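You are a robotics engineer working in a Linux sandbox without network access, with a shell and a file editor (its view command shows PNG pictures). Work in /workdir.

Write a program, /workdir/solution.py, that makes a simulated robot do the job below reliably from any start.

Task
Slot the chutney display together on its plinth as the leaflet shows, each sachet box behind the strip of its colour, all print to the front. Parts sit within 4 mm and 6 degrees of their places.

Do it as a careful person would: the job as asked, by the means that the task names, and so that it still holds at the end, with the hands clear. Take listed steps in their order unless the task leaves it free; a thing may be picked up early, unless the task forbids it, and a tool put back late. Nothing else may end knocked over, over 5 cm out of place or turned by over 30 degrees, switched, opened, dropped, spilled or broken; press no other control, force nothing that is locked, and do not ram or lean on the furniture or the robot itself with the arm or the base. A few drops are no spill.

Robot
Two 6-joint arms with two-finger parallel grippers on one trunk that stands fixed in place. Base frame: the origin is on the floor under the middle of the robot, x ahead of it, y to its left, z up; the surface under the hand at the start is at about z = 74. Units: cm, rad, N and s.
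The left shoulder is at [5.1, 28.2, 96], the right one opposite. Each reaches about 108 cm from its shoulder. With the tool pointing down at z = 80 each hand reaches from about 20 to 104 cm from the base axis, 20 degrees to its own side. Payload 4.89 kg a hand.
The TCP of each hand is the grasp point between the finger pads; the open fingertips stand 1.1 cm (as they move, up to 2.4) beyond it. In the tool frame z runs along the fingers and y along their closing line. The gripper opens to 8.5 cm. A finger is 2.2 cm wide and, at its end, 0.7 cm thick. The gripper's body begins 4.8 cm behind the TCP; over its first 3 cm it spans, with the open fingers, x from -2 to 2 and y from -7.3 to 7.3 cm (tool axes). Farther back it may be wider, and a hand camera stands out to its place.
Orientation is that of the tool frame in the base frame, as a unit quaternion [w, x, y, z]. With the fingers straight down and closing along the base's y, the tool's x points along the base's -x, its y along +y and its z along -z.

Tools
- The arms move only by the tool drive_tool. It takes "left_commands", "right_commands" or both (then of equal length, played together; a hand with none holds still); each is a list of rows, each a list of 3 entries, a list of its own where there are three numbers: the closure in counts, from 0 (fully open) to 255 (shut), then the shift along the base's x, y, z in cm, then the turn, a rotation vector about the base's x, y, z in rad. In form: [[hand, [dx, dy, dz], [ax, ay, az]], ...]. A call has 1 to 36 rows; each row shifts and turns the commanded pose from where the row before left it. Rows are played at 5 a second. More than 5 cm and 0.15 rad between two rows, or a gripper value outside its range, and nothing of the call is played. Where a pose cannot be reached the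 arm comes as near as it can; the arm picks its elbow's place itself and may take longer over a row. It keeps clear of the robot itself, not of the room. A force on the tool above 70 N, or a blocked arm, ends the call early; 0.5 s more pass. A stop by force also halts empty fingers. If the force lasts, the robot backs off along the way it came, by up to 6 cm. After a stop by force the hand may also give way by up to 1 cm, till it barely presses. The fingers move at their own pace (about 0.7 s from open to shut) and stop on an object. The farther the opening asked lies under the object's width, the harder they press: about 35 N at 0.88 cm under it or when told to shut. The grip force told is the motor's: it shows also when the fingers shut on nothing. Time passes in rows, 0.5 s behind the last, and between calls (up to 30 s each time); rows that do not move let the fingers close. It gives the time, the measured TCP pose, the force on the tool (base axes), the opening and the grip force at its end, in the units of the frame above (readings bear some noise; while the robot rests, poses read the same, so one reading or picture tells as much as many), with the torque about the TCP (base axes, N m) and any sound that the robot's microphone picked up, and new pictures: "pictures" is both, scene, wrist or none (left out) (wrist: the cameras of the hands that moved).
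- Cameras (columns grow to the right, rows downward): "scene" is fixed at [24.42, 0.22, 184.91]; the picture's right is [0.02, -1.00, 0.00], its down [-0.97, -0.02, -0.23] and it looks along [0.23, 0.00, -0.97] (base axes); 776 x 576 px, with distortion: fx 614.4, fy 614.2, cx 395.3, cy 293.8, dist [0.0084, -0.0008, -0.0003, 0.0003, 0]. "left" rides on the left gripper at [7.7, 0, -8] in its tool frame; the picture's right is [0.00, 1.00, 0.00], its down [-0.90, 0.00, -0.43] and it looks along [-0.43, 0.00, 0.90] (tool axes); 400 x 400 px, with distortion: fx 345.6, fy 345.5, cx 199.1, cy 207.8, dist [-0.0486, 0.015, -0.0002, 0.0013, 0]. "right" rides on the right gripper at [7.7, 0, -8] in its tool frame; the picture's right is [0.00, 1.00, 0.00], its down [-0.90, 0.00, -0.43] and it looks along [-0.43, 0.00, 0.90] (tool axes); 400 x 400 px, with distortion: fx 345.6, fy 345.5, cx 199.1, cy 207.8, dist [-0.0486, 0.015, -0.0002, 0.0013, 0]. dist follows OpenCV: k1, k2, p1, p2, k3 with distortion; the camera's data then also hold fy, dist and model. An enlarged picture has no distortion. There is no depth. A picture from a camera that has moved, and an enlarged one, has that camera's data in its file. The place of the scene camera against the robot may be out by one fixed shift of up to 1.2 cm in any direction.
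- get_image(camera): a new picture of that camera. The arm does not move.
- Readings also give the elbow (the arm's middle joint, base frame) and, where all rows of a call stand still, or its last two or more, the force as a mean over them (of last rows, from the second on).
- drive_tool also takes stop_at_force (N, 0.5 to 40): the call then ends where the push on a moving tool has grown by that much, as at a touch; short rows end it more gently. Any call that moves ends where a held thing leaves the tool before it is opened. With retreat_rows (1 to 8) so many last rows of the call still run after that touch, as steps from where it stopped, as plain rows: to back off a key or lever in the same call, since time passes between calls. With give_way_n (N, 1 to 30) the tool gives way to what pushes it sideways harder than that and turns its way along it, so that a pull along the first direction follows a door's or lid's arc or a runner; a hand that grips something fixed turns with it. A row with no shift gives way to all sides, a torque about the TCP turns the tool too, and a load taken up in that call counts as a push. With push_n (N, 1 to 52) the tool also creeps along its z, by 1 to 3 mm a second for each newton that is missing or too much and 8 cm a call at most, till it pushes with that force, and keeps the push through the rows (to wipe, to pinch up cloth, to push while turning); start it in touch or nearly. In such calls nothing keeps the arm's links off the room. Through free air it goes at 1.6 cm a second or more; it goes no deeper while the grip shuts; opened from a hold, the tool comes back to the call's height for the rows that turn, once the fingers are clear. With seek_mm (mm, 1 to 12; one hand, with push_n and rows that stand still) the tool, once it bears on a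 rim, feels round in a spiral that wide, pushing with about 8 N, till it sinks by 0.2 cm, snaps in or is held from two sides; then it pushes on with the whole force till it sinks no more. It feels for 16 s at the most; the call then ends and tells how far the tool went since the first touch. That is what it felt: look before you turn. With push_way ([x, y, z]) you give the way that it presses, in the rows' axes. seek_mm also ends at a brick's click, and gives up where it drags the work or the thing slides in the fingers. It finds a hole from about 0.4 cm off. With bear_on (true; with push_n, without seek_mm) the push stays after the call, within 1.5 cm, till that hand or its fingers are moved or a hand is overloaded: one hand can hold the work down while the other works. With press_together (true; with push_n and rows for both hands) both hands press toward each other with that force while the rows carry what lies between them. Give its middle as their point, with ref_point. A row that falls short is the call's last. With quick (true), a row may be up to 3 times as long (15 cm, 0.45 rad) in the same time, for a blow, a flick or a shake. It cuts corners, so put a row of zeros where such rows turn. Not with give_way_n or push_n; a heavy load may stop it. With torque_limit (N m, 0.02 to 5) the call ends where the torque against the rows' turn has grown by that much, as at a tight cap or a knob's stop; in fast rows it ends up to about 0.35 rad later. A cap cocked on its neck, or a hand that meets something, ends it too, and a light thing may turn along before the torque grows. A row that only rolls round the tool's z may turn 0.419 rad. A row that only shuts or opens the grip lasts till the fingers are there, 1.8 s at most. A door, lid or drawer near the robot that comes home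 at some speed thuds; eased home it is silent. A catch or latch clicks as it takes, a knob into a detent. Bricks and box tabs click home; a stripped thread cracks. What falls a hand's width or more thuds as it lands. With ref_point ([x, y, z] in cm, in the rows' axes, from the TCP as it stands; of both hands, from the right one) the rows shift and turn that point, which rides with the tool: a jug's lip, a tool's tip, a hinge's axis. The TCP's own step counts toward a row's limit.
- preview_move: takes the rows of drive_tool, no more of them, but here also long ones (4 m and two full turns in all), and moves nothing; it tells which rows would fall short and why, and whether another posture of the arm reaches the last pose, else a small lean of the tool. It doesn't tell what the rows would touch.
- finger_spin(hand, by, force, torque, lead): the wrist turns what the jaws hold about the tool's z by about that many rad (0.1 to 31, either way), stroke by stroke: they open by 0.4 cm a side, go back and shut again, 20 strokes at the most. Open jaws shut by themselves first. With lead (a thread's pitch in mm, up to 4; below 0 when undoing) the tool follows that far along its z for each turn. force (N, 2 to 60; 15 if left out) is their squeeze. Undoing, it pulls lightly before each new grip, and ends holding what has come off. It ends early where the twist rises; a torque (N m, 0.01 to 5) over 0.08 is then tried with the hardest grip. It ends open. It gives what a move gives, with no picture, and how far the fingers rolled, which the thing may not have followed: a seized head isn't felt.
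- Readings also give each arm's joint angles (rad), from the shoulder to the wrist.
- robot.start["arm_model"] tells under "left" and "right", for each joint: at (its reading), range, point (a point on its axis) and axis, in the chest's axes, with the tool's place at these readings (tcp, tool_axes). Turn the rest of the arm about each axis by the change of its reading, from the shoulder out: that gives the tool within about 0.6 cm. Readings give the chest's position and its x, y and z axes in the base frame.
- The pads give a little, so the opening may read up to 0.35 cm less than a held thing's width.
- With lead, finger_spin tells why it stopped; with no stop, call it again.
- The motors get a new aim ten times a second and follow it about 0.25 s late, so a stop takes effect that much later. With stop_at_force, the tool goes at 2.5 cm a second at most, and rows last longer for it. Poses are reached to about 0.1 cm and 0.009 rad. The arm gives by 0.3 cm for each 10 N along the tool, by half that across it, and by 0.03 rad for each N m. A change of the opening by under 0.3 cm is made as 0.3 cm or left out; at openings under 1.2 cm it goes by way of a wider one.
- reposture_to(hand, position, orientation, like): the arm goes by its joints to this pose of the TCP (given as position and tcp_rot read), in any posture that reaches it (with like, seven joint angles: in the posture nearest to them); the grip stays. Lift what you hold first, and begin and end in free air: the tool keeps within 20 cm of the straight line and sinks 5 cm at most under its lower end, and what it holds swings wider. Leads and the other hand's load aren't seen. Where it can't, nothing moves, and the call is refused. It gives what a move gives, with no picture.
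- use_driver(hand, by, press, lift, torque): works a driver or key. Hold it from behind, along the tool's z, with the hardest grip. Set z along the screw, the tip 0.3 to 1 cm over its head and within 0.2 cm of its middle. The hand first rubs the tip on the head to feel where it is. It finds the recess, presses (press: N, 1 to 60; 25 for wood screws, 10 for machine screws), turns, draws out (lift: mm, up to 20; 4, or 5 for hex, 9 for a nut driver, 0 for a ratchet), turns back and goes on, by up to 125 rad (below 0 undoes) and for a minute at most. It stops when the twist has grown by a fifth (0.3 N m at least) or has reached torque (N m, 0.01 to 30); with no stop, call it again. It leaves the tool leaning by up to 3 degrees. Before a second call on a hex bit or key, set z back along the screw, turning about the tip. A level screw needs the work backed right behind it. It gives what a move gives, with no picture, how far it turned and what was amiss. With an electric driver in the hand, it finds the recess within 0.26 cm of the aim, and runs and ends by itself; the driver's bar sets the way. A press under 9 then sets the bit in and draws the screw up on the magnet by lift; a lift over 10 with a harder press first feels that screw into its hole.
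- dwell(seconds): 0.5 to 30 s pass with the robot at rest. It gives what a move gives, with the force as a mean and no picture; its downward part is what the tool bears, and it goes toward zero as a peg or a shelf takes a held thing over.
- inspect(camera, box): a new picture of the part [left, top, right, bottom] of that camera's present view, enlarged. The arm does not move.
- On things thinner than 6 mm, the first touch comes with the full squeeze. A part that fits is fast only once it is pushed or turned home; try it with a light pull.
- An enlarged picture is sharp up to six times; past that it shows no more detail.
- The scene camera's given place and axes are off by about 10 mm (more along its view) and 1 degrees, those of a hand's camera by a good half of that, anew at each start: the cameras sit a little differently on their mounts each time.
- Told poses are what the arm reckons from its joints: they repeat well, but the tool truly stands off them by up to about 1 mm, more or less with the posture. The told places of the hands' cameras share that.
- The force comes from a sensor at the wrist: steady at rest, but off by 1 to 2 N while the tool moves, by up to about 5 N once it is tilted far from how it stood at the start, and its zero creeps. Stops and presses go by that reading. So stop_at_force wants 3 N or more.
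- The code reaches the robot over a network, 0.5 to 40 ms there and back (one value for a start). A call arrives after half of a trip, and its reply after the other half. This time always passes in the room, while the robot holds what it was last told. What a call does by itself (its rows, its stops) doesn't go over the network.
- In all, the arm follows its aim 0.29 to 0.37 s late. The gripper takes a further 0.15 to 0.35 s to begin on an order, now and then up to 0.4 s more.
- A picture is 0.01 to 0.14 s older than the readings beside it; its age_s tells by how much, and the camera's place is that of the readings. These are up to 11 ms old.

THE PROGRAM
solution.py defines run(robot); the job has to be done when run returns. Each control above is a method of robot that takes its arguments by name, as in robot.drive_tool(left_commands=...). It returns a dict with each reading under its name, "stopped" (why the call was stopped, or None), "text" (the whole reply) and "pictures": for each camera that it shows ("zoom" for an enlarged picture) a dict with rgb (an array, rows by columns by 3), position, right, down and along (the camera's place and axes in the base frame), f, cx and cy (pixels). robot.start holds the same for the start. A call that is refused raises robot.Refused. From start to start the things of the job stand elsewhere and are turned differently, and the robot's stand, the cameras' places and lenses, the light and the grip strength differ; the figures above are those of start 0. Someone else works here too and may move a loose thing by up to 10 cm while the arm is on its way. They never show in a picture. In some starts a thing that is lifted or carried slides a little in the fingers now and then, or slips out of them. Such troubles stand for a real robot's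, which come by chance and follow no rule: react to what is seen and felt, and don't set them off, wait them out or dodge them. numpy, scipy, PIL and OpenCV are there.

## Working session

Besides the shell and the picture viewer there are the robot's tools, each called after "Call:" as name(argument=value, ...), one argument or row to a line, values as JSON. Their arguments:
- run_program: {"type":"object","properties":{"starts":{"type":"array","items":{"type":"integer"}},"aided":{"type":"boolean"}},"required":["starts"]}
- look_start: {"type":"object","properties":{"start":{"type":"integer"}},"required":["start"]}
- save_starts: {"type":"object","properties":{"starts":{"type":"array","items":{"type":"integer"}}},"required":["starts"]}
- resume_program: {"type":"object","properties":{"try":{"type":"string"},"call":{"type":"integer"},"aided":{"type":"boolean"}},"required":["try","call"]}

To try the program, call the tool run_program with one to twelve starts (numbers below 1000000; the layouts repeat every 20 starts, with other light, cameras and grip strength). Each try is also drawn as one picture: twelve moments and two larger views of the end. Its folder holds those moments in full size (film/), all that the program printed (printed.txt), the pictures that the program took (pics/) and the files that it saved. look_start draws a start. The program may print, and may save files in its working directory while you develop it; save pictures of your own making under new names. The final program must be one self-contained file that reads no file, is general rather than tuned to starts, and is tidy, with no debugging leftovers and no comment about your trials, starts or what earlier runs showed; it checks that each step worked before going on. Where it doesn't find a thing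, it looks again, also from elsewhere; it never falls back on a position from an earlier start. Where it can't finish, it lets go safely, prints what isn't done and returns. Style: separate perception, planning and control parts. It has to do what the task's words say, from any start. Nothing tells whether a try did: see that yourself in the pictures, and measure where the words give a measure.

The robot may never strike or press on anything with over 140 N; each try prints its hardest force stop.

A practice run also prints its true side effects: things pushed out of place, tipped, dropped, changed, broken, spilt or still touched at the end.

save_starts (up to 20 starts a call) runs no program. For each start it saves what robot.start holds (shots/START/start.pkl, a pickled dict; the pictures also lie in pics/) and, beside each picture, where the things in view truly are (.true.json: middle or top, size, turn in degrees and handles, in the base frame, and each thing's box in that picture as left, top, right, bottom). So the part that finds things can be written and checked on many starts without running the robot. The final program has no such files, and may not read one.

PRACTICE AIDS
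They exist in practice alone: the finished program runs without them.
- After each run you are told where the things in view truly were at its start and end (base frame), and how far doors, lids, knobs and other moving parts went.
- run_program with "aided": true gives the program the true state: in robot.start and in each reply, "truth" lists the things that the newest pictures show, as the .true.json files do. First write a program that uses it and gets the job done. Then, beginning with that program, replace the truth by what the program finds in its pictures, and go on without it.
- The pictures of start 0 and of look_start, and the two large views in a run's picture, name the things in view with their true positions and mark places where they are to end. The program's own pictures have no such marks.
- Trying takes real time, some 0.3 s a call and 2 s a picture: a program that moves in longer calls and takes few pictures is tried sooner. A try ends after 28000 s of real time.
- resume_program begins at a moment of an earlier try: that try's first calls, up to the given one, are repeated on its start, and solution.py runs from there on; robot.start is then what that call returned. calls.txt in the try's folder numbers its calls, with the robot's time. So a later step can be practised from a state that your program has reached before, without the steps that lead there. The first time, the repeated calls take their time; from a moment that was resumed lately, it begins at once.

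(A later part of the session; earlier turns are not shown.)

```bash
cd /workdir && wc -l src/*.py && cat src/00_head.py src/10_geometry.py src/20_kit.py
```

```text
    20 src/00_head.py
   205 src/10_geometry.py
   153 src/20_kit.py
   556 src/30_perception.py
   167 src/35_fallen.py
   163 src/40_planning.py
   248 src/45_grasps.py
   170 src/50_control.py
   762 src/60_job.py
  2444 total
"""Slots the chutney display together on its plinth.

The file has these parts:
  geometry    rigid transforms and extruded solids
  kit         the shapes of the parts, and their places as the leaflet shows them
  perception  finding parts in the hand cameras' pictures and fitting their edges
  planning    grasps, viewpoints and routes
  control     the two arms
  job         the leaflet's steps, each of them checked

Lengths are in cm, angles in rad and forces in N. A pose is a 4 x 4 matrix.
"""
import contextlib
import functools
import itertools
from dataclasses import dataclass

import cv2
import numpy as np
from scipy.spatial.transform import Rotation


# ======================================================================================
# Geometry
# ======================================================================================

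UP = np.array([0.0, 0.0, 1.0])


def unit(vector):
    return np.asarray(vector, float) / np.linalg.norm(vector)


def wrap(angle):
    return (angle + np.pi) % (2 * np.pi) - np.pi


def pose(position=(0, 0, 0), turn=(0, 0, 0)):
    """The pose with this position and this rotation vector."""
    T = np.eye(4)
    T[:3, :3] = Rotation.from_rotvec(turn).as_matrix()
    T[:3, 3] = position
    return T


def pose_from_axes(position, x, y, z):
    T = np.eye(4)
    T[:3] = np.column_stack([x, y, z, position])
    return T


def upright(x, y, z, yaw=0.0):
    return pose((x, y, z), (0, 0, yaw))


def inverse(T):
    inv = np.eye(4)
    inv[:3, :3] = T[:3, :3].T
    inv[:3, 3] = -T[:3, :3].T @ T[:3, 3]
    return inv


def apply(T, points):
    return np.asarray(points, float) @ T[:3, :3].T + T[:3, 3]


def turn_of(T):
    return Rotation.from_matrix(T[:3, :3]).as_rotvec()


def yaw_of(T):
    return np.arctan2(T[1, 0], T[0, 0])


def lean_of(T):
    return np.arccos(np.clip(T[2, 2], -1, 1))


def shifted(T, shift):
    """The pose moved along the base's axes."""
    return pose(shift) @ T


def raised(T, height):
    return shifted(T, height * UP)


def difference(A, B):
    """Shift and turn that lead from pose A to pose B, in A's axes."""
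    D = inverse(A) @ B
    return np.r_[D[:3, 3], turn_of(D)]


def rectangle(a0, a1, b0, b1):
    return [(a0, b0), (a1, b0), (a1, b1), (a0, b1)]


class Prism:
    """A flat outline, extruded along one axis from low to high.

    The outline's two coordinates are the other two axes, in their order.
    """

    CELL = 0.04
    SKIN = 0.2  # what is this near to a point does not hide it

    def __init__(self, outline, axis, low, high):
        self.axis, self.low, self.high = axis, low, high
        self.plane = [k for k in range(3) if k != axis]
        ring = np.array(outline, float)
        self.ring = ring if cv2.contourArea(ring.astype(np.float32), oriented=True) > 0 else ring[::-1]
        self.origin = ring.min(0)
        self.lower = self._lift(self.origin, low)
        self.upper = self._lift(ring.max(0), high)
        cells = np.round((ring - self.origin) / self.CELL).astype(np.int32)
        mask = np.zeros(cells.max(0)[::-1] + 1, np.uint8)
        cv2.fillPoly(mask, [cells], 1)
        self.mask = cv2.erode(mask, np.ones((5, 5), np.uint8), borderValue=0).astype(bool)

    def _lift(self, flat, level):
        point = np.zeros(3)
        point[self.plane] = flat
        point[self.axis] = level
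        return point

    def edges(self):
        """Yields each edge's two ends and the outward normals of the faces that meet there."""
        cap = self._lift((0, 0), 1)
        sides = np.roll(self.ring, -1, axis=0) - self.ring
        normals = [self._lift(unit((b, -a)), 0) for a, b in sides]
        for k, (corner, side) in enumerate(zip(self.ring, sides)):
            for level, normal in ((self.low, -cap), (self.high, cap)):
                yield self._lift(corner, level), self._lift(corner + side, level), normal, normals[k]
            yield self._lift(corner, self.low), self._lift(corner, self.high), normals[k - 1], normals[k]

    def patches(self, spacing):
        """Yields patches that tile the surface: the middle of each, and its outward normal times its area."""
        counts = np.ceil((self.upper - self.lower) / spacing)
        cell = (self.upper - self.lower) / counts
        *across, levels = (self.lower[k] + (np.arange(counts[k]) + 0.5) * cell[k] for k in self.plane + [self.axis])
        for flat in itertools.product(*across):
            if cv2.pointPolygonTest(self.ring.astype(np.float32), flat, False) > 0:
                for level, sign in ((self.low, -1), (self.high, 1)):
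                    yield self._lift(flat, level), self._lift((0, 0), sign * cell[self.plane].prod())
        for corner, side in zip(self.ring, np.roll(self.ring, -1, axis=0) - self.ring):
            count = int(np.ceil(np.linalg.norm(side) / spacing))
            area = self._lift((side[1], -side[0]), 0) * cell[self.axis] / count
            for k, level in itertools.product(range(count), levels):
                yield self._lift(corner + side * (k + 0.5) / count, level), area

    def hides(self, points, eye):
        """For each point, whether the solid lies between it and the eye."""
        rays = eye - points
        rays[np.abs(rays) < 1e-9] = 1e-9
        t0 = (self.lower + self.CELL - points) / rays
        t1 = (self.upper - self.CELL - points) / rays
        enter = np.maximum(np.minimum(t0, t1).max(1), self.SKIN / np.linalg.norm(rays, axis=1))
        leave = np.minimum(np.maximum(t0, t1).min(1), 1)
        hidden = leave > enter
        if hidden.any():
            t = enter[hidden, None] + (leave - enter)[hidden, None] * np.linspace(0, 1, 24)
            along = points[hidden, None] + t[..., None] * rays[hidden, None]
            cells = np.round((along[..., self.plane] - self.origin) / self.CELL).astype(int)
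            hidden[hidden] = self.mask[cells[..., 1], cells[..., 0]].any(1)
        return hidden

    def distance(self, points):
        """How far each point lies outside the solid; 0 for points within it."""
        flat, ring = points[:, self.plane], self.ring
        sides = np.roll(ring, -1, axis=0) - ring
        offsets = flat[:, None] - ring
        share = np.clip((offsets * sides).sum(2) / (sides ** 2).sum(1), 0, 1)
        across = np.linalg.norm(offsets - share[..., None] * sides, axis=2).min(1)
        cells = np.clip(np.round((flat - self.origin) / self.CELL).astype(int), 0, np.array(self.mask.shape[::-1]) - 1)
        across[self.mask[cells[:, 1], cells[:, 0]]] = 0
        level = points[:, self.axis]
        return np.hypot(across, np.maximum(0, np.maximum(self.low - level, level - self.high)))


class Shape:
    """Prisms, with points strung along their edges.

    marks are further edges on their faces. paint tells, from x, y and z, where the part surely shows
    its colour; the anchor is such a point near the top. print_area is the printed rectangle
    (x and z ranges) of the face towards -y.
    """

    def __init__(self, prisms, spacing=0.5, marks=(), paint=lambda x, y, z: z > -1, anchor=None, print_area=None):
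        self.prisms, self.paint, self.print_area = prisms, paint, print_area
        self.lower = np.min([prism.lower for prism in prisms], axis=0)
        self.upper = np.max([prism.upper for prism in prisms], axis=0)
        self.centre = (self.lower + self.upper) / 2
        self.radius = np.linalg.norm(self.upper - self.centre)
        self.thickness = min((prism.upper - prism.lower).min() for prism in prisms)
        self.corners = np.array(list(itertools.product(*zip(self.lower, self.upper))))
        self.anchor = np.array(anchor or (*self.centre[:2], self.upper[2]), float)
        rows = []
        for a, b, first, second in itertools.chain(marks, *(prism.edges() for prism in prisms)):
            length = np.linalg.norm(b - a)
            if length > 0.3:
                count = max(1, round(length / spacing))
                for k in range(count):
                    rows.append((a + (b - a) * (k + 0.5) / count, (b - a) / length, first, second))
        self.points, self.tangents, self.first, self.second = np.array(rows).transpose(1, 0, 2)
        self.painted = paint(*self.points.T)

    def hides(self, points, eye):
        return np.any([prism.hides(points, eye) for prism in self.prisms], axis=0)

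    def distance(self, points):
        return np.min([prism.distance(points) for prism in self.prisms], axis=0)


def block(x, y, z):
    """A cuboid, given by its ranges along the three axes."""
    return Prism(rectangle(*x, *y), 2, *z)


def gap(first, at, second, other_at):
    """The least distance between two shapes at these poses."""
    T = inverse(other_at) @ at
    apart = np.linalg.norm(apply(T, first.centre) - second.centre) - first.radius - second.radius
    if apart > 3:
        return apart
    return min(second.distance(apply(T, first.points)).min(), first.distance(apply(inverse(T), second.points)).min())


# ======================================================================================
# The kit
# ======================================================================================
# A part's frame has its origin in the middle of its foot, x along its length and z up.
# Print faces -y. So in the plinth's frame x runs to the onlooker's right and y to the back.

BOARD = 0.5                      # thickness of ribs, treads, strips and header
SLOT, CHAMFER = 0.6, 0.12        # of the grooves, notches and holes that take them
PLINTH_TOP = 2.5
GROOVE_FLOOR = 0.5
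RIB_PLACES = (-7.5, 0.0, 7.5)    # along the plinth's x
STEP_FRONTS = (-9.9, -3.9, 2.1)  # along a rib
STEP_HEIGHTS = (5.9, 10.4, 14.9)
NOTCH_BEHIND, NOTCH_DEPTH = 0.9, 1.5
TAB_BEHIND = 3.6
POST_MIDDLE, POST_TOP, POST_NOTCH_DEPTH = 9.0, 18.9, 2.0
STRIP_SLOT, HEADER_SLOT = 2.1, 2.0
FLAG_HOLE = (12.0, -6.0)
STAND_PITCH = 5.0                # between the slots of the stand in which the boards come
STAND_SLOTS = STAND_PITCH * np.arange(-3, 4)
STAND_TOP = 2.0


def notch(middle, level, depth):
    """A stretch of outline with a notch whose mouth is chamfered; depth is signed."""
    left, right, inner = middle - SLOT / 2, middle + SLOT / 2, level + np.sign(depth) * CHAMFER
    return [(left - CHAMFER, level), (left, inner), (left, level + depth),
            (right, level + depth), (right, inner), (right + CHAMFER, level)]


def rib_shape():
    outline = [(9.9, 0), (-9.9, 0)]
    for front, height in zip(STEP_FRONTS, STEP_HEIGHTS):
        tab = front + TAB_BEHIND
        outline += [(front, height)] + notch(front + NOTCH_BEHIND, height, -NOTCH_DEPTH)
        outline += [(tab - 0.9, height), (tab - 0.9, height + 0.35), (tab - 0.75, height + 0.5),
                    (tab + 0.75, height + 0.5), (tab + 0.9, height + 0.35), (tab + 0.9, height),
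                    (front + 6, height)]
    outline += [(8.1, POST_TOP)] + notch(POST_MIDDLE, POST_TOP, -POST_NOTCH_DEPTH) + [(9.9, POST_TOP)]
    return Shape([Prism(outline, 1, -BOARD / 2, BOARD / 2)], anchor=(4.2, 0, 14.6))


def slotted_shape(height, slot, print_from, corner=0.0):
    outline = [(-10.5, 0)] + [p for x in RIB_PLACES for p in notch(x, 0, slot)] + [(10.5, 0)]
    if corner:
        outline += [(10.5, height - corner), (10.5 - corner, height),
                    (corner - 10.5, height), (-10.5, height - corner)]
    else:
        outline += [(10.5, height), (-10.5, height)]
    return Shape([Prism(outline, 1, -BOARD / 2, BOARD / 2)], print_area=(-8.5, 8.5, print_from, height - 0.7))


def throats(holes, top):
    """The edges that show of chamfered holes in a level face. Each hole is (x, y, width, length)."""
    rings = [rectangle(x - width / 2, x + width / 2, y - length / 2, y + length / 2) for x, y, width, length in holes]
    return [(np.r_[ring[k - 1], top - CHAMFER], np.r_[ring[k], top - CHAMFER], UP, UP)
            for ring in rings for k in range(4)]


def tread_shape():
    marks = throats([(x, 0, SLOT, 1.9) for x in RIB_PLACES], BOARD)
    return Shape([block((-10, 10), (-2.3, 2.3), (0, BOARD))], marks=marks, anchor=(1.5, 0, BOARD))


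def box_shape(depth):
    carton = block((-7.5, 7.5), (-depth / 2, depth / 2), (0, 5.6))
    return Shape([carton], paint=lambda x, y, z: z > 5.5, print_area=(-6.5, 6.5, 2.5, 5.0))


def plinth_shape():
    marks = throats([(x, 0, SLOT, 19.9) for x in RIB_PLACES] + [(*FLAG_HOLE, 0.9, 0.9)], PLINTH_TOP)
    return Shape([block((-13.5, 13.5), (-10.8, 10.8), (0, PLINTH_TOP))], 0.7, marks,
                 paint=lambda x, y, z: z > 2, anchor=(2, 0, PLINTH_TOP))


def stand_shape():
    marks = throats([(0, y, 21.2, SLOT) for y in STAND_SLOTS], STAND_TOP)
    return Shape([block((-11.5, 11.5), (-16.5, 16.5), (0, STAND_TOP))], 0.7, marks)


def flag_shape():
    angles = np.arange(24) * np.pi / 12
    radii = np.where(np.arange(24) % 2, 2.7, 3.4)
    star = np.column_stack([radii * np.sin(angles), 18.0 + radii * np.cos(angles)])
    return Shape([Prism(star, 1, -0.7, -0.4), block((-0.4, 0.4), (-0.4, 0.4), (0, 18.4))],
                 paint=lambda x, y, z: y < -0.41,
                 anchor=(0, -0.55, 20.2), print_area=(-1.8, 1.8, 17.0, 19.0))


PLINTH = plinth_shape()
RIB = rib_shape()
TREAD = tread_shape()
STRIP = slotted_shape(6.0, STRIP_SLOT, print_from=3.0)
HEADER = slotted_shape(13.0, HEADER_SLOT, print_from=7.0, corner=1.5)
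BOX = box_shape(2.8)
SQUEEZED_BOX = box_shape(2.66)  # the carton gives in the grip
FLAG = flag_shape()
STAND = stand_shape()


@dataclass(frozen=True, eq=False)
class Kind:
    """What is common to parts of one shape, and how they are handled."""
    shape: Shape
    rest: float       # height of its foot over the table where it is stored
    sunk: float       # how much of it a holder or its own shadow hides there
    grip: tuple       # where the fingertips go; a negative x is mirrored to the side away from the camera
    width: float      # between the pads
    squeeze: float    # how far under that width the fingers are sent
    slack: float      # and how far over it to let go
    entry: float      # how high over its place it may first touch the display
    push: float       # the force at which setting it down is stopped


RIBS = Kind(RIB, 0.6, 1.5, (3.3, 0, 11.6), BOARD, BOARD, 0.9, 2.0, 12)
TREADS = Kind(TREAD, 1.4, 0.0, (-2.2, 0, -0.4), 4.6, 0.45, 0.9, 0.6, 9)
STRIPS = Kind(STRIP, 0.6, 1.5, (0, 0, 4.55), BOARD, BOARD, 0.9, 3.6, 10)
BOXES = Kind(BOX, 0.0, 0.1, (0, 0, 3.9), 2.8, 0.35, 0.4, 2.3, 5)
HEADERS = Kind(HEADER, 0.6, 1.5, (0, 0, 9.7), BOARD, BOARD, 0.9, 4.0, 10)
FLAGS = Kind(FLAG, 0.55, 2.5, (0, -0.15, 15.8), 1.1, 0.9, 2.2, 2.0, 8)


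@dataclass(frozen=True, eq=False)
class Part:
    name: str
    kind: Kind
    colour: str
    place: np.ndarray  # in the plinth's frame

    def looks_like(self, body):
        return body.shape is self.kind.shape and body.colour == self.colour


def leaflet_steps():
    """The parts in the leaflet's order."""
    tiers = [(name, colour, front, GROOVE_FLOOR + height) for name, colour, front, height
             in zip(("lowest", "middle", "top"), ("orange", "green", "purple"), STEP_FRONTS, STEP_HEIGHTS)]
    parts = [Part(f"{name} rib", RIBS, "gold", upright(x, 0, GROOVE_FLOOR, np.pi / 2))
             for name, x in zip(("left", "middle", "right"), RIB_PLACES)]
    parts += [Part(f"{name} tread", TREADS, "cream", upright(0, y + TAB_BEHIND, z)) for name, _, y, z in tiers]
    parts += [Part(f"{colour} strip", STRIPS, colour, upright(0, y + NOTCH_BEHIND, z - NOTCH_DEPTH - STRIP_SLOT))
              for _, colour, y, z in tiers]
    parts += [Part(f"{colour} box", BOXES, colour, upright(0, y + TAB_BEHIND, z + BOARD)) for _, colour, y, z in tiers]
    header_foot = GROOVE_FLOOR + POST_TOP - POST_NOTCH_DEPTH - HEADER_SLOT
    parts.append(Part("header", HEADERS, "red", upright(0, POST_MIDDLE, header_foot)))
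    parts.append(Part("flag", FLAGS, "yellow", upright(*FLAG_HOLE, GROOVE_FLOOR)))
    return parts


PARTS = leaflet_steps()
HALF_TURN = upright(0, 0, 0, np.pi)
```

```bash
cd /workdir && cat src/60_job.py
```

```text
# ======================================================================================
# The job
# ======================================================================================

TABLE_GUESS = 74.0
CLEAR_HEIGHT = 24.0   # over the table: an empty hand travels at least this high
SURVEY_HEIGHT = 40.0
SURVEY_SPOTS = ((44, -5), (36, -32), (36, 30), (54, -40), (56, 30), (26, -5), (26, 26), (70, 34),
                (66, -28), (26, -35), (44, 10), (62, 0), (44, -52), (44, 48))
CALIBRATION_VIEWS = ((0, 25, 42), (0, 2, 34), (-70, 24, 37), (40, 24, 37), (-25, 42, 42))  # heading, slant, distance
HANDOVER_SPOTS = ((46, 0), (54, 0), (38, 0))
HEAVIEST_PART = 3.5
ATTEMPTS = 6
NUDGES = ((0, 0), (0, 0), (0.12, 0), (-0.12, 0), (0, -0.12), (0, 0.12))

# How far things may be from where they are expected: three shifts and three turns.
PLINTH_PLAY = (0.25, 0.25, 0.15, 0.0005, 0.0005, 0.008)
RIB_PLAY = (0.04, 0.03, 0.02, 0.012, 0.001, 0.002)
SEATED_PLAY = (0.15, 0.1, 0.03, 0.015, 0.002, 0.008)
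UNSEATED_PLAY = (0.4, 0.4, 0.4, 0.04, 0.04, 0.04)
OWN_VIEW_PLAY = (0.02, 0.02, 0.04, 0.0005, 0.0005, 0.0005)
OTHER_VIEW_PLAY = (0.12, 0.12, 0.12, 0.002, 0.002, 0.002)
HANDOVER_PLAY = (0.3, 0.3, 0.3, 0.02, 0.02, 0.02)
OWN_VIEW_DOUBT = (0.5, 0.5, 0.8, 0.1, 0.06, 0.1)  # a hand's own camera cannot tell a smaller slide of its load


class PlinthMoved(Setback):
    """The display is not where it was."""


@dataclass(eq=False)
class Stray:
    """A part that is neither in its holder nor known to be in its place."""
    part: Part
    body: Body        # where it was last known to be
    home: np.ndarray  # where it stood in its holder
    views: list = ()  # those that show it there; none while it is lost


class Job:
    """What is known of the table, and the steps that build the display."""

    def __init__(self, robot):
        readings = dict(robot.start)
        self.left, self.right = (Arm(robot, readings, name) for name in ("left", "right"))
        self.plinth = self.stand = self.extent = None
        self.loose, self.strays = [], []
        self.placed, self.homes = {}, {}
        self.setbacks, self.tried = 0, []  # with the present part

    # ---- What stands where ----

    @property
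    def table(self):
        return self.plinth.pose[2, 3] if self.plinth else TABLE_GUESS

    @property
    def display(self):
        return ([self.plinth] if self.plinth else []) + list(self.placed.values())

    @property
    def scene(self):
        return self.display + self.loose + [stray.body for stray in self.strays if stray.views]

    @property
    def floor(self):
        """The height under which a looking hand does not go."""
        return max([self.table + CLEAR_HEIGHT] + [body.corners[:, 2].max() + 2 for body in self.scene])

    def loose_like(self, part):
        return list(filter(part.looks_like, self.loose))

    def site(self, body):
        """The room for a hand that works on the body."""
        others = [other for other in self.scene + [self.stand] if other and other is not body]
        return Site(self.table, self.extent, sorted(others, key=lambda other: np.linalg.norm(other.centre - body.centre)))

    def near(self, body):
        """The loose body and its neighbours."""
        return [other for other in self.loose if np.linalg.norm(other.centre - body.centre) < 9]

    def missing(self):
        """For each sort of part that is still needed but not located, one such part and their number."""
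        needed = {}
        for part in PARTS:
            if part not in self.placed:
                needed.setdefault((part.kind, part.colour), []).append(part)
        known = self.loose + [stray.body for stray in self.strays]
        counts = [(parts[0], len(parts) - sum(map(parts[0].looks_like, known))) for parts in needed.values()]
        return [(part, count) for part, count in counts if count > 0]

    def rib_offsets(self, part):
        """How far each rib is out, through its lean and its play, where the part meets it."""
        _, y, z = part.place[:3, 3]
        points = [np.array([x, y, z + part.kind.entry]) for x in RIB_PLACES]
        return np.array([apply(self.placed[rib].chain[1].T @ inverse(rib.place), point) - point
                         for rib, point in zip(PARTS, points)])

    def place_of(self, part):
        """Where the part belongs now: what the ribs carry goes with them."""
        if part.kind in (RIBS, FLAGS):
            return self.plinth.pose @ part.place
        offsets = self.rib_offsets(part)
        return self.plinth.pose @ shifted(part.place, (offsets.min(0) + offsets.max(0)) * (0.5, 0.5, 0))

    # ---- Getting about ----

    def other(self, arm):
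        return self.right if arm is self.left else self.left

    def path_to(self, arm, goal):
        top = highest_near(arm.aim[:3, 3], goal[:3, 3], 12, self.scene)
        lowest = swept(hand_points(0), arm.aim, goal)[:, 2].min()
        return route(arm.aim, goal, max(self.table + CLEAR_HEIGHT, top + 2) + 0.6 - lowest)

    def travel(self, arm, goals):
        """Takes an empty hand to the first of the poses that it can reach."""
        for goal in goals:
            if np.all(np.abs(difference(goal, arm.aim)) < (0.15,) * 3 + (0.015,) * 3):
                return
            self.make_room(self.other(arm), goal, 19)
            path = self.path_to(arm, goal)
            if arm.can_reach(path):
                return arm.go(path)
        raise OutOfReach(f"the {arm.name} arm could not reach")

    def descend(self, arm, goal):
        """Takes an empty hand to over the goal, and down to it with care."""
        self.make_room(self.other(arm), goal)
        arm.go(self.path_to(arm, goal)[:2])
        if not arm.move([goal], APPROACH, guard=6):
            raise Setback("the hand touched something on its way down")

    def arms_for(self, spot):
        """Both arms, the one on the spot's side first."""
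        beside = spot[1] - self.plinth.centre[1]
        left = spot[1] > 5 if abs(beside) < 17 else beside > 0
        return (self.left, self.right) if left else (self.right, self.left)

    def park(self, arm):
        arm.go(self.path_to(arm, tool_pose((42, 46 * arm.side, self.table + SURVEY_HEIGHT))))

    def make_room(self, arm, spot, distance=34):
        """Parks an empty hand that is near the spot or beyond it."""
        offset = arm.aim[:2, 3] - spot[:2, 3]
        if not arm.load and (np.linalg.norm(offset) < distance or offset[1] * arm.side < 0):
            self.park(arm)

    def look(self, arm, points=None):
        other = self.other(arm)
        screens = [arm.outline(), other.outline(), Body(CAMERA, None, Joint(other.pose))]
        return View(arm.picture(points), arm.mount, screens, arm.tint)

    def survey_views(self):
        """Yields views of the table from one spot after the other."""
        for x, y in SURVEY_SPOTS:
            arm = self.left if y > 0 else self.right
            goal = tool_pose((x, y, self.table + SURVEY_HEIGHT))
            self.make_room(self.other(arm), goal, 28)
            if arm.can_reach(self.path_to(arm, goal)):
                self.travel(arm, [goal])
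                arm.set_opening(FULLY_OPEN)
                yield self.look(arm)

    def views_round(self, spot):
        """Views of a spot on the table from all round."""
        arm, other = self.arms_for(spot)
        self.make_room(other, pose(spot), 45)
        arm.set_opening(FULLY_OPEN)
        views = []
        for heading in np.radians((-120, -60, 0, 60, 120)):
            with contextlib.suppress(OutOfReach):
                self.travel(arm, [viewpoint(spot + 3 * UP, heading, np.radians(slant), 42, self.floor)
                                  for slant in (30, 18)])
                views.append(self.look(arm))
        return views

    # ---- Finding things ----

    def set_up(self):
        """Finds the plinth and calibrates both hand cameras on it."""
        for arm in (self.left, self.right):
            self.travel(arm, [tool_pose((44, 22 * arm.side, self.table + SURVEY_HEIGHT))])
        for view in self.survey_views():
            self.plinth = find_plinth(view, TABLE_GUESS)
            if self.plinth and all(self.calibrate(arm) for arm in (self.right, self.left)):
                return
            self.plinth = None
        raise Setback("the plinth was not found")

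    def calibrate(self, arm):
        self.make_room(self.other(arm), self.plinth.pose, 45)
        views = []
        for heading, slant, distance in CALIBRATION_VIEWS:
            target = apply(self.plinth.pose, (0, 0, PLINTH_TOP))
            self.travel(arm, [viewpoint(target, np.radians(heading * arm.side + turn), np.radians(slant), distance,
                                        self.floor) for turn in (0, 20, -20, 45, -45)])
            views.append(self.look(arm))
        self.travel(arm, [tool_pose(self.plinth.pose[:3, 3] + (3, 0, PLINTH_TOP + 6))])
        views.append(self.look(arm))
        arm.mount.T = np.eye(4)
        arm.tint = np.median([view.tint for view in views], axis=0)
        ok = calibrate(views, arm.mount, self.plinth)  #DEV
        log("calibrated", arm.name, ok, difference(np.eye(4), arm.mount.T), show(self.plinth)); return ok  #DEV
        return calibrate(views, arm.mount, self.plinth)

    def search(self, view):
        """Adds the missing parts that the view shows to the loose ones."""
        self.loose += find(view, self.missing(), self.table, self.scene)
        log("search: missing", [(p.name, n) for p, n in self.missing()])  #DEV

    def survey(self, part=None):
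        """Looks over the table till this part, or else every part, is located."""
        for view in self.survey_views():
            self.search(view)
            if not self.missing() or (part and self.loose_like(part)):
                return

    def resurvey(self, spot):
        """Forgets the loose parts round a spot and finds them anew. Those that no longer stand count as strays."""
        forgotten = [body for body in self.loose if np.linalg.norm(body.centre - spot) < 32]
        self.loose = [body for body in self.loose if body not in forgotten]
        self.survey()
        for part, count in self.missing():
            for body in sorted(filter(part.looks_like, forgotten), key=lambda body: np.linalg.norm(body.centre - spot))[:count]:
                self.strays.append(Stray(part, body, body.pose))

    def inspect(self, arm, body):
        """Looks at a loose part afresh, measures it and reads which way its print faces. Returns the view.

        After repeated setbacks it looks from elsewhere.
        """
        arm.set_opening(FULLY_OPEN)
        self.make_room(self.other(arm), body.pose)
        goals = [T for T in inspection_poses(body, self.floor) if self.site(body).overstep(T, FULLY_OPEN) < np.inf]
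        self.travel(arm, goals[self.setbacks // 2:] + goals)
        near = self.near(body)
        view = self.look(arm, np.vstack([other.corners for other in near]))
        found = refit([view], near, self.scene, (12, 8, 5, 3, 2))
        log("inspect", show(body), body in found, len(found), len(near))  #DEV
        if body not in found:
            self.resurvey(body.centre)
            raise Setback("it was no longer where it had been seen")
        if body.shape.print_area and not face_print_forward(view, body, self.scene):
            raise Setback("its print could not be made out")
        return view

    def leads(self, stray):
        """Yields spots where a stray part may lie: under where it was last, then wherever its colour shows."""
        yield stray.body.centre
        for view in self.survey_views():
            spots = patches_of(view, stray.part.colour, self.scene, self.table)
            yield from sorted(spots, key=lambda spot: np.linalg.norm(spot - stray.body.centre))

    def relocate(self, stray, spot, again=True):
        """Looks for a stray part from all round a spot, and again from round the part if it lies well off that."""
        spot = np.r_[spot[:2], self.table]
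        views = self.views_round(spot)
        if len(views) < 2:
            return
        if stray.part.kind in (RIBS, STRIPS, HEADERS):
            self.stand = find_stand(views, stray.home, self.table, self.scene) or self.stand
        obstacles = self.site(stray.body).obstacles
        keep("locate", stray.part, stray.body.pose, views, obstacles, spot, _TRUTH)  #DEV
        body = locate(views, stray.part, stray.body.pose, obstacles, spot)
        log("LOCATED", stray.part.name, body and show(body), body and truth_error(self, body))  #DEV
        if body is None:
            return
        stray.body = body
        if again and np.linalg.norm((body.centre - spot)[:2]) > 12:
            return self.relocate(stray, body.centre, again=False)
        stray.views = views
        near = [other for other in self.loose if np.linalg.norm(other.centre - body.centre) < 16]
        for other in near:
            other.chain[0].loosen(lies_loose(other.shape))
        matches = fit(views, near + [body], obstacles, (7, 5, 3, 2))
        dump("relocate", views[::2], matches)  #DEV

    def seek(self, stray):
        """Finds out how a stray part lies. One that has landed in its place is added to the display."""
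        stray.views, searched = [], []
        for spot in self.leads(stray):
            if all(np.linalg.norm((spot - other)[:2]) > 12 for other in searched):
                searched.append(spot)
                self.relocate(stray, spot)
            if stray.views or len(searched) == ATTEMPTS:
                break
        miss = difference(self.place_of(stray.part), stray.body.pose)
        if stray.views and np.linalg.norm(miss[:3]) < 1 and np.linalg.norm(miss[3:]) < 0.12:
            watcher, other = self.arms_for(stray.body.centre)
            self.watch(watcher, stray.part)
            self.accept(other, stray)

    def follow_plinth(self):
        """Finds the display again after it has been moved."""
        for view in self.survey_views():
            if follow_display(view, self.display):
                return
        raise Setback("the plinth was not found again")

    # ---- Picking up ----

    def choose(self, part):
        """The loose body to use for this part."""
        if not any(map(part.looks_like, self.loose + [stray.body for stray in self.strays])):
            self.survey(part)
        if not self.loose_like(part):
            raise Setback("it was not found")
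        return min(self.loose_like(part), key=lambda body: body.centre[0])

    def reaches(self, arm, body, grasp):
        return arm.can_reach(self.path_to(arm, body.pose @ grasp.ready) + [body.pose @ T for T in grasp.way])

    def grasp_for(self, arm, part, body):
        """The best grasp of a stored body that the arm can reach."""
        obstacles = [other for other in self.scene if other is not body]
        for grasp in plan_grasps(part.kind, body, self.place_of(part), obstacles, arm.side):
            if self.reaches(arm, body, grasp):
                return grasp
< truncated lines 322-468 >
...er(arm.aim, tool)
        mishap(self, arm, "carry", path)  #DEV
        arrived = arm.move(path[:2], CARRY)
        arm.check_load()
        if not arrived:
            raise OutOfReach("it could not be carried there")
        arm.move([tool], APPROACH, guard=6)
        arm.check_load()

    def let_go(self, arm):
        """Opens the hand. Till its load has been seen again, it counts as a stray, which is returned."""
        load = arm.load
        body = Body(load.part.kind.shape, load.part.colour, Joint(arm.pose @ load.in_hand))
        self.strays.append(Stray(load.part, body, load.home))
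        arm.release()
        return self.strays[-1]

    def put_down(self, arm, spots):
        """Sets the load into its holder at the first of these poses near by that takes it."""
        load, kind = arm.load, arm.load.part.kind
        slide = load.body.chain[1]
        for spot, aside in itertools.product(spots, (0, 0.15, -0.15, 0)):
            hover, near, *way = (spot @ pose((0, aside, 0)) @ stage for stage in way_home(kind))
            arm.move(up_and_over(arm.aim, raised(hover, 1.5) @ inverse(load.in_hand)), APPROACH, guard=20)
            arm.check_load()
            known = slide.T
            follow_slide([self.look(arm)], load.body, self.scene)
            log("   slide", pose6(slide.T))  #DEV
            if np.all(np.abs(difference(known, slide.T)) < OWN_VIEW_DOUBT):
                slide.T = known
            arm.move([hover @ inverse(load.in_hand)], APPROACH, guard=6)
            tool = inverse(hover) @ arm.carrying(load.in_hand, hover)
            arm.move([T @ tool for T in [near] + way], CREEP, guard=kind.push)
            log("put down", aside, "%.2f" % (arm.pose - way[-1] @ tool)[2, 3], arm.force)  #DEV
            arm.check_load()
            if (arm.pose - way[-1] @ tool)[2, 3] < 0.6:
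                arm.release()
                self.loose.append(stored(load.part, spot))
                return
        self.let_go(arm)

    def put_back(self, arm):
        """Takes the load back to its holder or, if it is held any way, to where it lay."""
        load = arm.load
        arm.check_load()
        if fit_to_set(load.grasp, load.home):
            self.carry(arm, raised(load.home, load.part.kind.sunk + 3))
            self.put_down(arm, [load.home])
        else:
            self.carry(arm, raised(load.origin, 2))

    def make_way(self, arm, strip):
        """Moves the header one slot away from a strip in the stand if it leaves the hand no room there."""
        header = next(part for part in PARTS if part.kind is HEADERS)
        for body in [body for body in filter(header.looks_like, self.scene) if crowds(body, strip)]:
            if body in self.loose:
                self.pick(arm, header, body)
                mishap(self, arm, "carry", [raised(arm.aim, 2)] * 2)  #DEV
            else:
                arm = self.rescue(header, next(stray for stray in self.strays if stray.body is body))
                self.carry(arm, raised(arm.load.home, 5))
            home = arm.load.home
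            away = home[:3, 1] * np.sign(home[:3, 1] @ (home[:3, 3] - strip.centre))
            self.put_down(arm, [shifted(home, STAND_PITCH * away), home])
            if not self.loose_like(header):
                raise Setback("the header did not go into another slot of the stand")

    # ---- Setting down ----

    def posts(self, arm, part):
        return watching_poses(arm.side, part, self.place_of(part), yaw_of(self.plinth.pose), self.floor)

    def watch(self, arm, part, skip=0):
        """Sends the free arm to where it sees the part's place, leaving out the first few such posts."""
        arm.set_opening(FULLY_OPEN)
        self.travel(arm, self.posts(arm, part)[skip:])

    def measure(self, arm, part, body):
        """Fits the display and a body by its place to both cameras' views. Returns whether the body is borne out.

        Where it is not, the other arm looks again from elsewhere.
        """
        watcher, plinth, joint = self.other(arm), self.plinth.chain[0], body.chain[1]
        expected = plinth.T, joint.T
        display_seen = False
        for skip in range(3):
            if skip:
                self.watch(watcher, part, skip)
            views = [self.look(watcher, np.vstack([body.corners, self.plinth.corners])), self.look(arm)]
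            for view, play in zip(views, (OTHER_VIEW_PLAY, OWN_VIEW_PLAY)):
                view.chain[0].loosen(play)
            plinth.loosen(PLINTH_PLAY)
            keep("measure", views, body, self.display, self.scene, _TRUTH)  #DEV
            matches = fit_with_display(views, body, self.display, self.scene)
            dump("measure", views, matches); log("   support", ["%.2f/%d" % support(matches, b, view=v) for b in (body, self.plinth) for v in views], "slip", pose6(inverse(joint.prior) @ joint.T), "plinth", pose6(inverse(plinth.prior) @ plinth.T), "view", pose6(inverse(views[0].chain[0].prior) @ views[0].chain[0].T)[:22])  #DEV
            log("   display %.2f" % support(matches, *self.display, view=views[0])[0], "cover %.2f" % coverage(views[0], body, self.scene), truth_error(self, body), "print", body.shape.print_area and print_share(views[0], body, self.scene))  #DEV
            if support(matches, *self.display, view=views[0])[0] > 0.55:
                display_seen = True
                if confirmed(views[:1], matches, body, self.scene):
                    return True
            plinth.T, joint.T = expected
            log("NOTE not borne out")  #DEV
        if not display_seen:
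            raise PlinthMoved("the plinth was no longer where it had been")
        return False

    def measure_load(self, arm):
        arm.check_load()
        if not self.measure(arm, arm.load.part, arm.load.body):
            raise Setback("it could not be made out in the hand")

    def line_up(self, arm, nudge):
        """Corrects the load's pose till it hovers over its place. Returns the tool's poses for the way in."""
        part, body = arm.load.part, arm.load.body
        for _ in range(5):
            self.measure_load(arm)
            way = [self.place_of(part) @ pose((*nudge, 0)) @ stage for stage in way_in(part.kind)]
            hover = way[0]
            miss = difference(hover, body.pose)
            log("line up", part.name, pose6(inverse(hover) @ body.pose), "ribs", self.rib_offsets(part)[:, 0] if part.kind not in (RIBS, FLAGS) else "")  #DEV
            tool = hover @ inverse(arm.load.in_hand)
            arm.move(up_and_over(arm.aim, tool), APPROACH, guard=6)
            if np.linalg.norm(miss[:3]) < 0.5 and np.linalg.norm(miss[3:]) < 0.025:
                tool = arm.carrying(arm.load.in_hand, hover)
                return [stage @ inverse(hover) @ tool for stage in way]
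        raise Setback("it could not be lined up with its place")

    def seat(self, arm):
        """Lowers the load into its place, trying again where it catches."""
        part, body = arm.load.part, arm.load.body
        kind = part.kind
        for nudge in NUDGES:
            hover, near, *way = self.line_up(arm, nudge)
            level = way[-1][2, 3] + 0.4
            if arm.move([hover, near], APPROACH, guard=6):
                arm.move(way, CREEP, guard=kind.push)
                log("lowered", part.name, "%.2f" % (arm.pose[2, 3] - level + 0.3), arm.readings[f"{arm.name}_contact_force"], arm.readings[f"{arm.name}_wrist_torque"])  #DEV
                if kind in (HEADERS, FLAGS) and arm.pose[2, 3] > level and arm.holding:
                    arm.feel_in(kind.push)
            arm.check_load()
            if arm.pose[2, 3] < level and self.measure(arm, part, body):
                log("seated?", pose6(inverse(self.place_of(part)) @ body.pose))  #DEV
                if sits(body, self.place_of(part)):
                    return
            log("NOTE again")  #DEV
            arm.move([raised(arm.aim, hover[2, 3] - arm.aim[2, 3])], APPROACH, guard=25)
        raise Setback("it would not go into its place")

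    def standing(self, part):
        """A body for the part as it stands on its own, about at its place."""
        return Body(part.kind.shape, part.colour, self.plinth.chain[0], Joint(part.place, UNSEATED_PLAY))

    def settle_flag(self, arm):
        """Leans the seated flag lightly on a side wall of its hole, and does so again if it then tips farther."""
        load = arm.load
        for chances in (2, 1, 0):
            goal = self.place_of(load.part) @ pose((0, -0.1, 0), (-0.005, 0.016, 0))
            arm.move([raised(arm.aim, 0.3), raised(goal, 0.4) @ inverse(arm.load.in_hand)], CREEP, guard=6)
            arm.move([arm.carrying(arm.load.in_hand, goal)], CREEP, guard=4)
            log("stood up", pose6(inverse(self.place_of(arm.load.part)) @ arm.pose @ arm.load.in_hand), arm.force, arm.readings[f"{arm.name}_wrist_torque"])  #DEV
            arm.set_opening(FLAGS.width + FLAGS.slack)
            arm.wait(4)
            flag = self.standing(load.part)
            seen = self.measure(arm, load.part, flag)
            log("free", seen, pose6(inverse(self.place_of(load.part)) @ flag.pose))  #DEV
            if not (chances and seen) or lean_of(flag.pose) < np.radians(1.9):
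                return
            arm.move([flag.pose @ load.grasp.grip], CREEP, guard=4)
            arm.grip(load.part, load.grasp, load.home)
            self.measure_load(arm)

    def accept(self, arm, stray):
        """Adds a part to the display if it sits in its place on its own. Returns whether it does."""
        part, body = stray.part, self.standing(stray.part)
        seen = self.measure(arm, part, body)
        log("PLACED", part.name, seen, pose6(inverse(self.place_of(part)) @ body.pose))  #DEV
        if not seen or not sits(body, self.place_of(part)):
            return False
        body.chain[1].spread = np.array(RIB_PLAY if part.kind is RIBS else SEATED_PLAY)
        self.placed[part], self.homes[part] = body, stray.home
        self.strays.remove(stray)
        return True

    def review(self):
        """Looks the display over from both sides. Parts that have left their places count as strays."""
        corners = np.vstack([body.corners for body in self.display])
        views = []
        for arm in (self.left, self.right):
            self.watch(arm, PARTS[-3])
            views.append(self.look(arm, corners))
            views[-1].chain[0].loosen(OTHER_VIEW_PLAY)
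        self.plinth.chain[0].loosen(PLINTH_PLAY)
        matches = fit(views, self.display, self.scene, (7, 5, 3, 2))
        dump("review", views, matches)  #DEV
        for part, known in list(self.placed.items()):
            body = self.standing(part)
            others = [other for other in self.scene if other is not known]
            matches = fit(views, [body], others, (7, 5, 3, 2), only=body.chain[1])
            log("   review", part.name, "%.2f/%d" % support(matches, body), pose6(inverse(self.place_of(part)) @ body.pose), sits(body, self.place_of(part)))  #DEV
            if part.kind not in (RIBS, TREADS) and (support(matches, body)[0] < 0.5 or not sits(body, self.place_of(part))):
                del self.placed[part]
                self.strays.append(Stray(part, Body(known.shape, known.colour, Joint(known.pose)), self.homes[part]))

    # ---- The whole ----

    def take(self, part, swap_arms):
        """Takes a part of this sort, a stray one before any other. Returns the arm that holds it."""
        for stray in self.strays:
            if stray.views and part.looks_like(stray.body):
                return self.rescue(part, stray)
        body = self.choose(part)
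        arm, watcher = self.arms_for(body.centre)[::-1 if swap_arms else 1]
        if part.kind is STRIPS:
            self.make_way(arm, body)
        if np.linalg.norm(self.posts(watcher, part)[0][:2, 3] - body.centre[:2]) > 36:
            self.watch(watcher, part)
        self.pick(arm, part, body)
        return arm

    def install(self, part, swap_arms):
        checkpoint(self, part.name)  #DEV
        for stray in list(self.strays):
            if not stray.views or part.looks_like(stray.body):
                self.seek(stray)
        if part in self.placed:
            return
        arm = self.take(part, swap_arms)
        self.carry(arm, self.place_of(part) @ way_in(part.kind)[0])
        self.watch(self.other(arm), part)
        self.seat(arm)
        if part.kind is FLAGS:
            self.settle_flag(arm)
        if not self.accept(arm, self.let_go(arm)):
            raise Setback("it did not sit in its place after letting go")

    def recover(self):
        """Leaves both hands empty and clear of the work. What cannot be put back is lowered till it touches."""
        for arm in (self.left, self.right):
            if not arm.load and arm.aim[2, 3] < self.floor - 2:
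                arm.move([backed(arm.aim, 6)], APPROACH, guard=8)
            if arm.load:
                with contextlib.suppress(Setback):
                    self.put_back(arm)
            if arm.load and arm.holding:
                arm.move([raised(arm.aim, self.table - arm.load.body.corners[:, 2].min())], APPROACH, guard=4)
            if arm.load:
                self.let_go(arm)

    def persist(self, part):
        """Installs the part, starting afresh after each setback."""
        self.setbacks, self.tried, swap_arms = 0, [], False
        while part not in self.placed:
            try:
                self.install(part, swap_arms)
            except Setback as setback:
                log("SETBACK", part.name, setback)  #DEV
                trouble(self, part, setback)  #DEV
                self.setbacks += 1
                self.recover()
                if self.setbacks == ATTEMPTS:
                    raise Setback(f"the {part.name} failed, as {setback}")
                if isinstance(setback, PlinthMoved):
                    self.follow_plinth()
                swap_arms ^= isinstance(setback, OutOfReach)

    def take_stock(self):
        """Finds the plinth and the parts, and notes how far they spread."""
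        self.set_up()
        self.survey()
        corners = np.vstack([body.corners for body in self.scene])
        self.extent = corners.min(0), corners.max(0)

    def build(self):
        """Installs all parts, and again those that a last look finds out of place."""
        for _ in range(2):
            for part in PARTS:
                self.persist(part)
            self.review()
            if not self.strays:
                return
        raise Setback("parts kept leaving their places")


def run(robot):
    job = Job(robot)
    try:
        job.take_stock()
        job.build()
        print("The display is built.")
    except Setback as setback:
        print(f"Stopped: {setback}.")
        print("Not in place:", ", ".join(part.name for part in PARTS if part not in job.placed))
    for arm in (job.left, job.right):
        with contextlib.suppress(Setback):
            job.park(arm)
```

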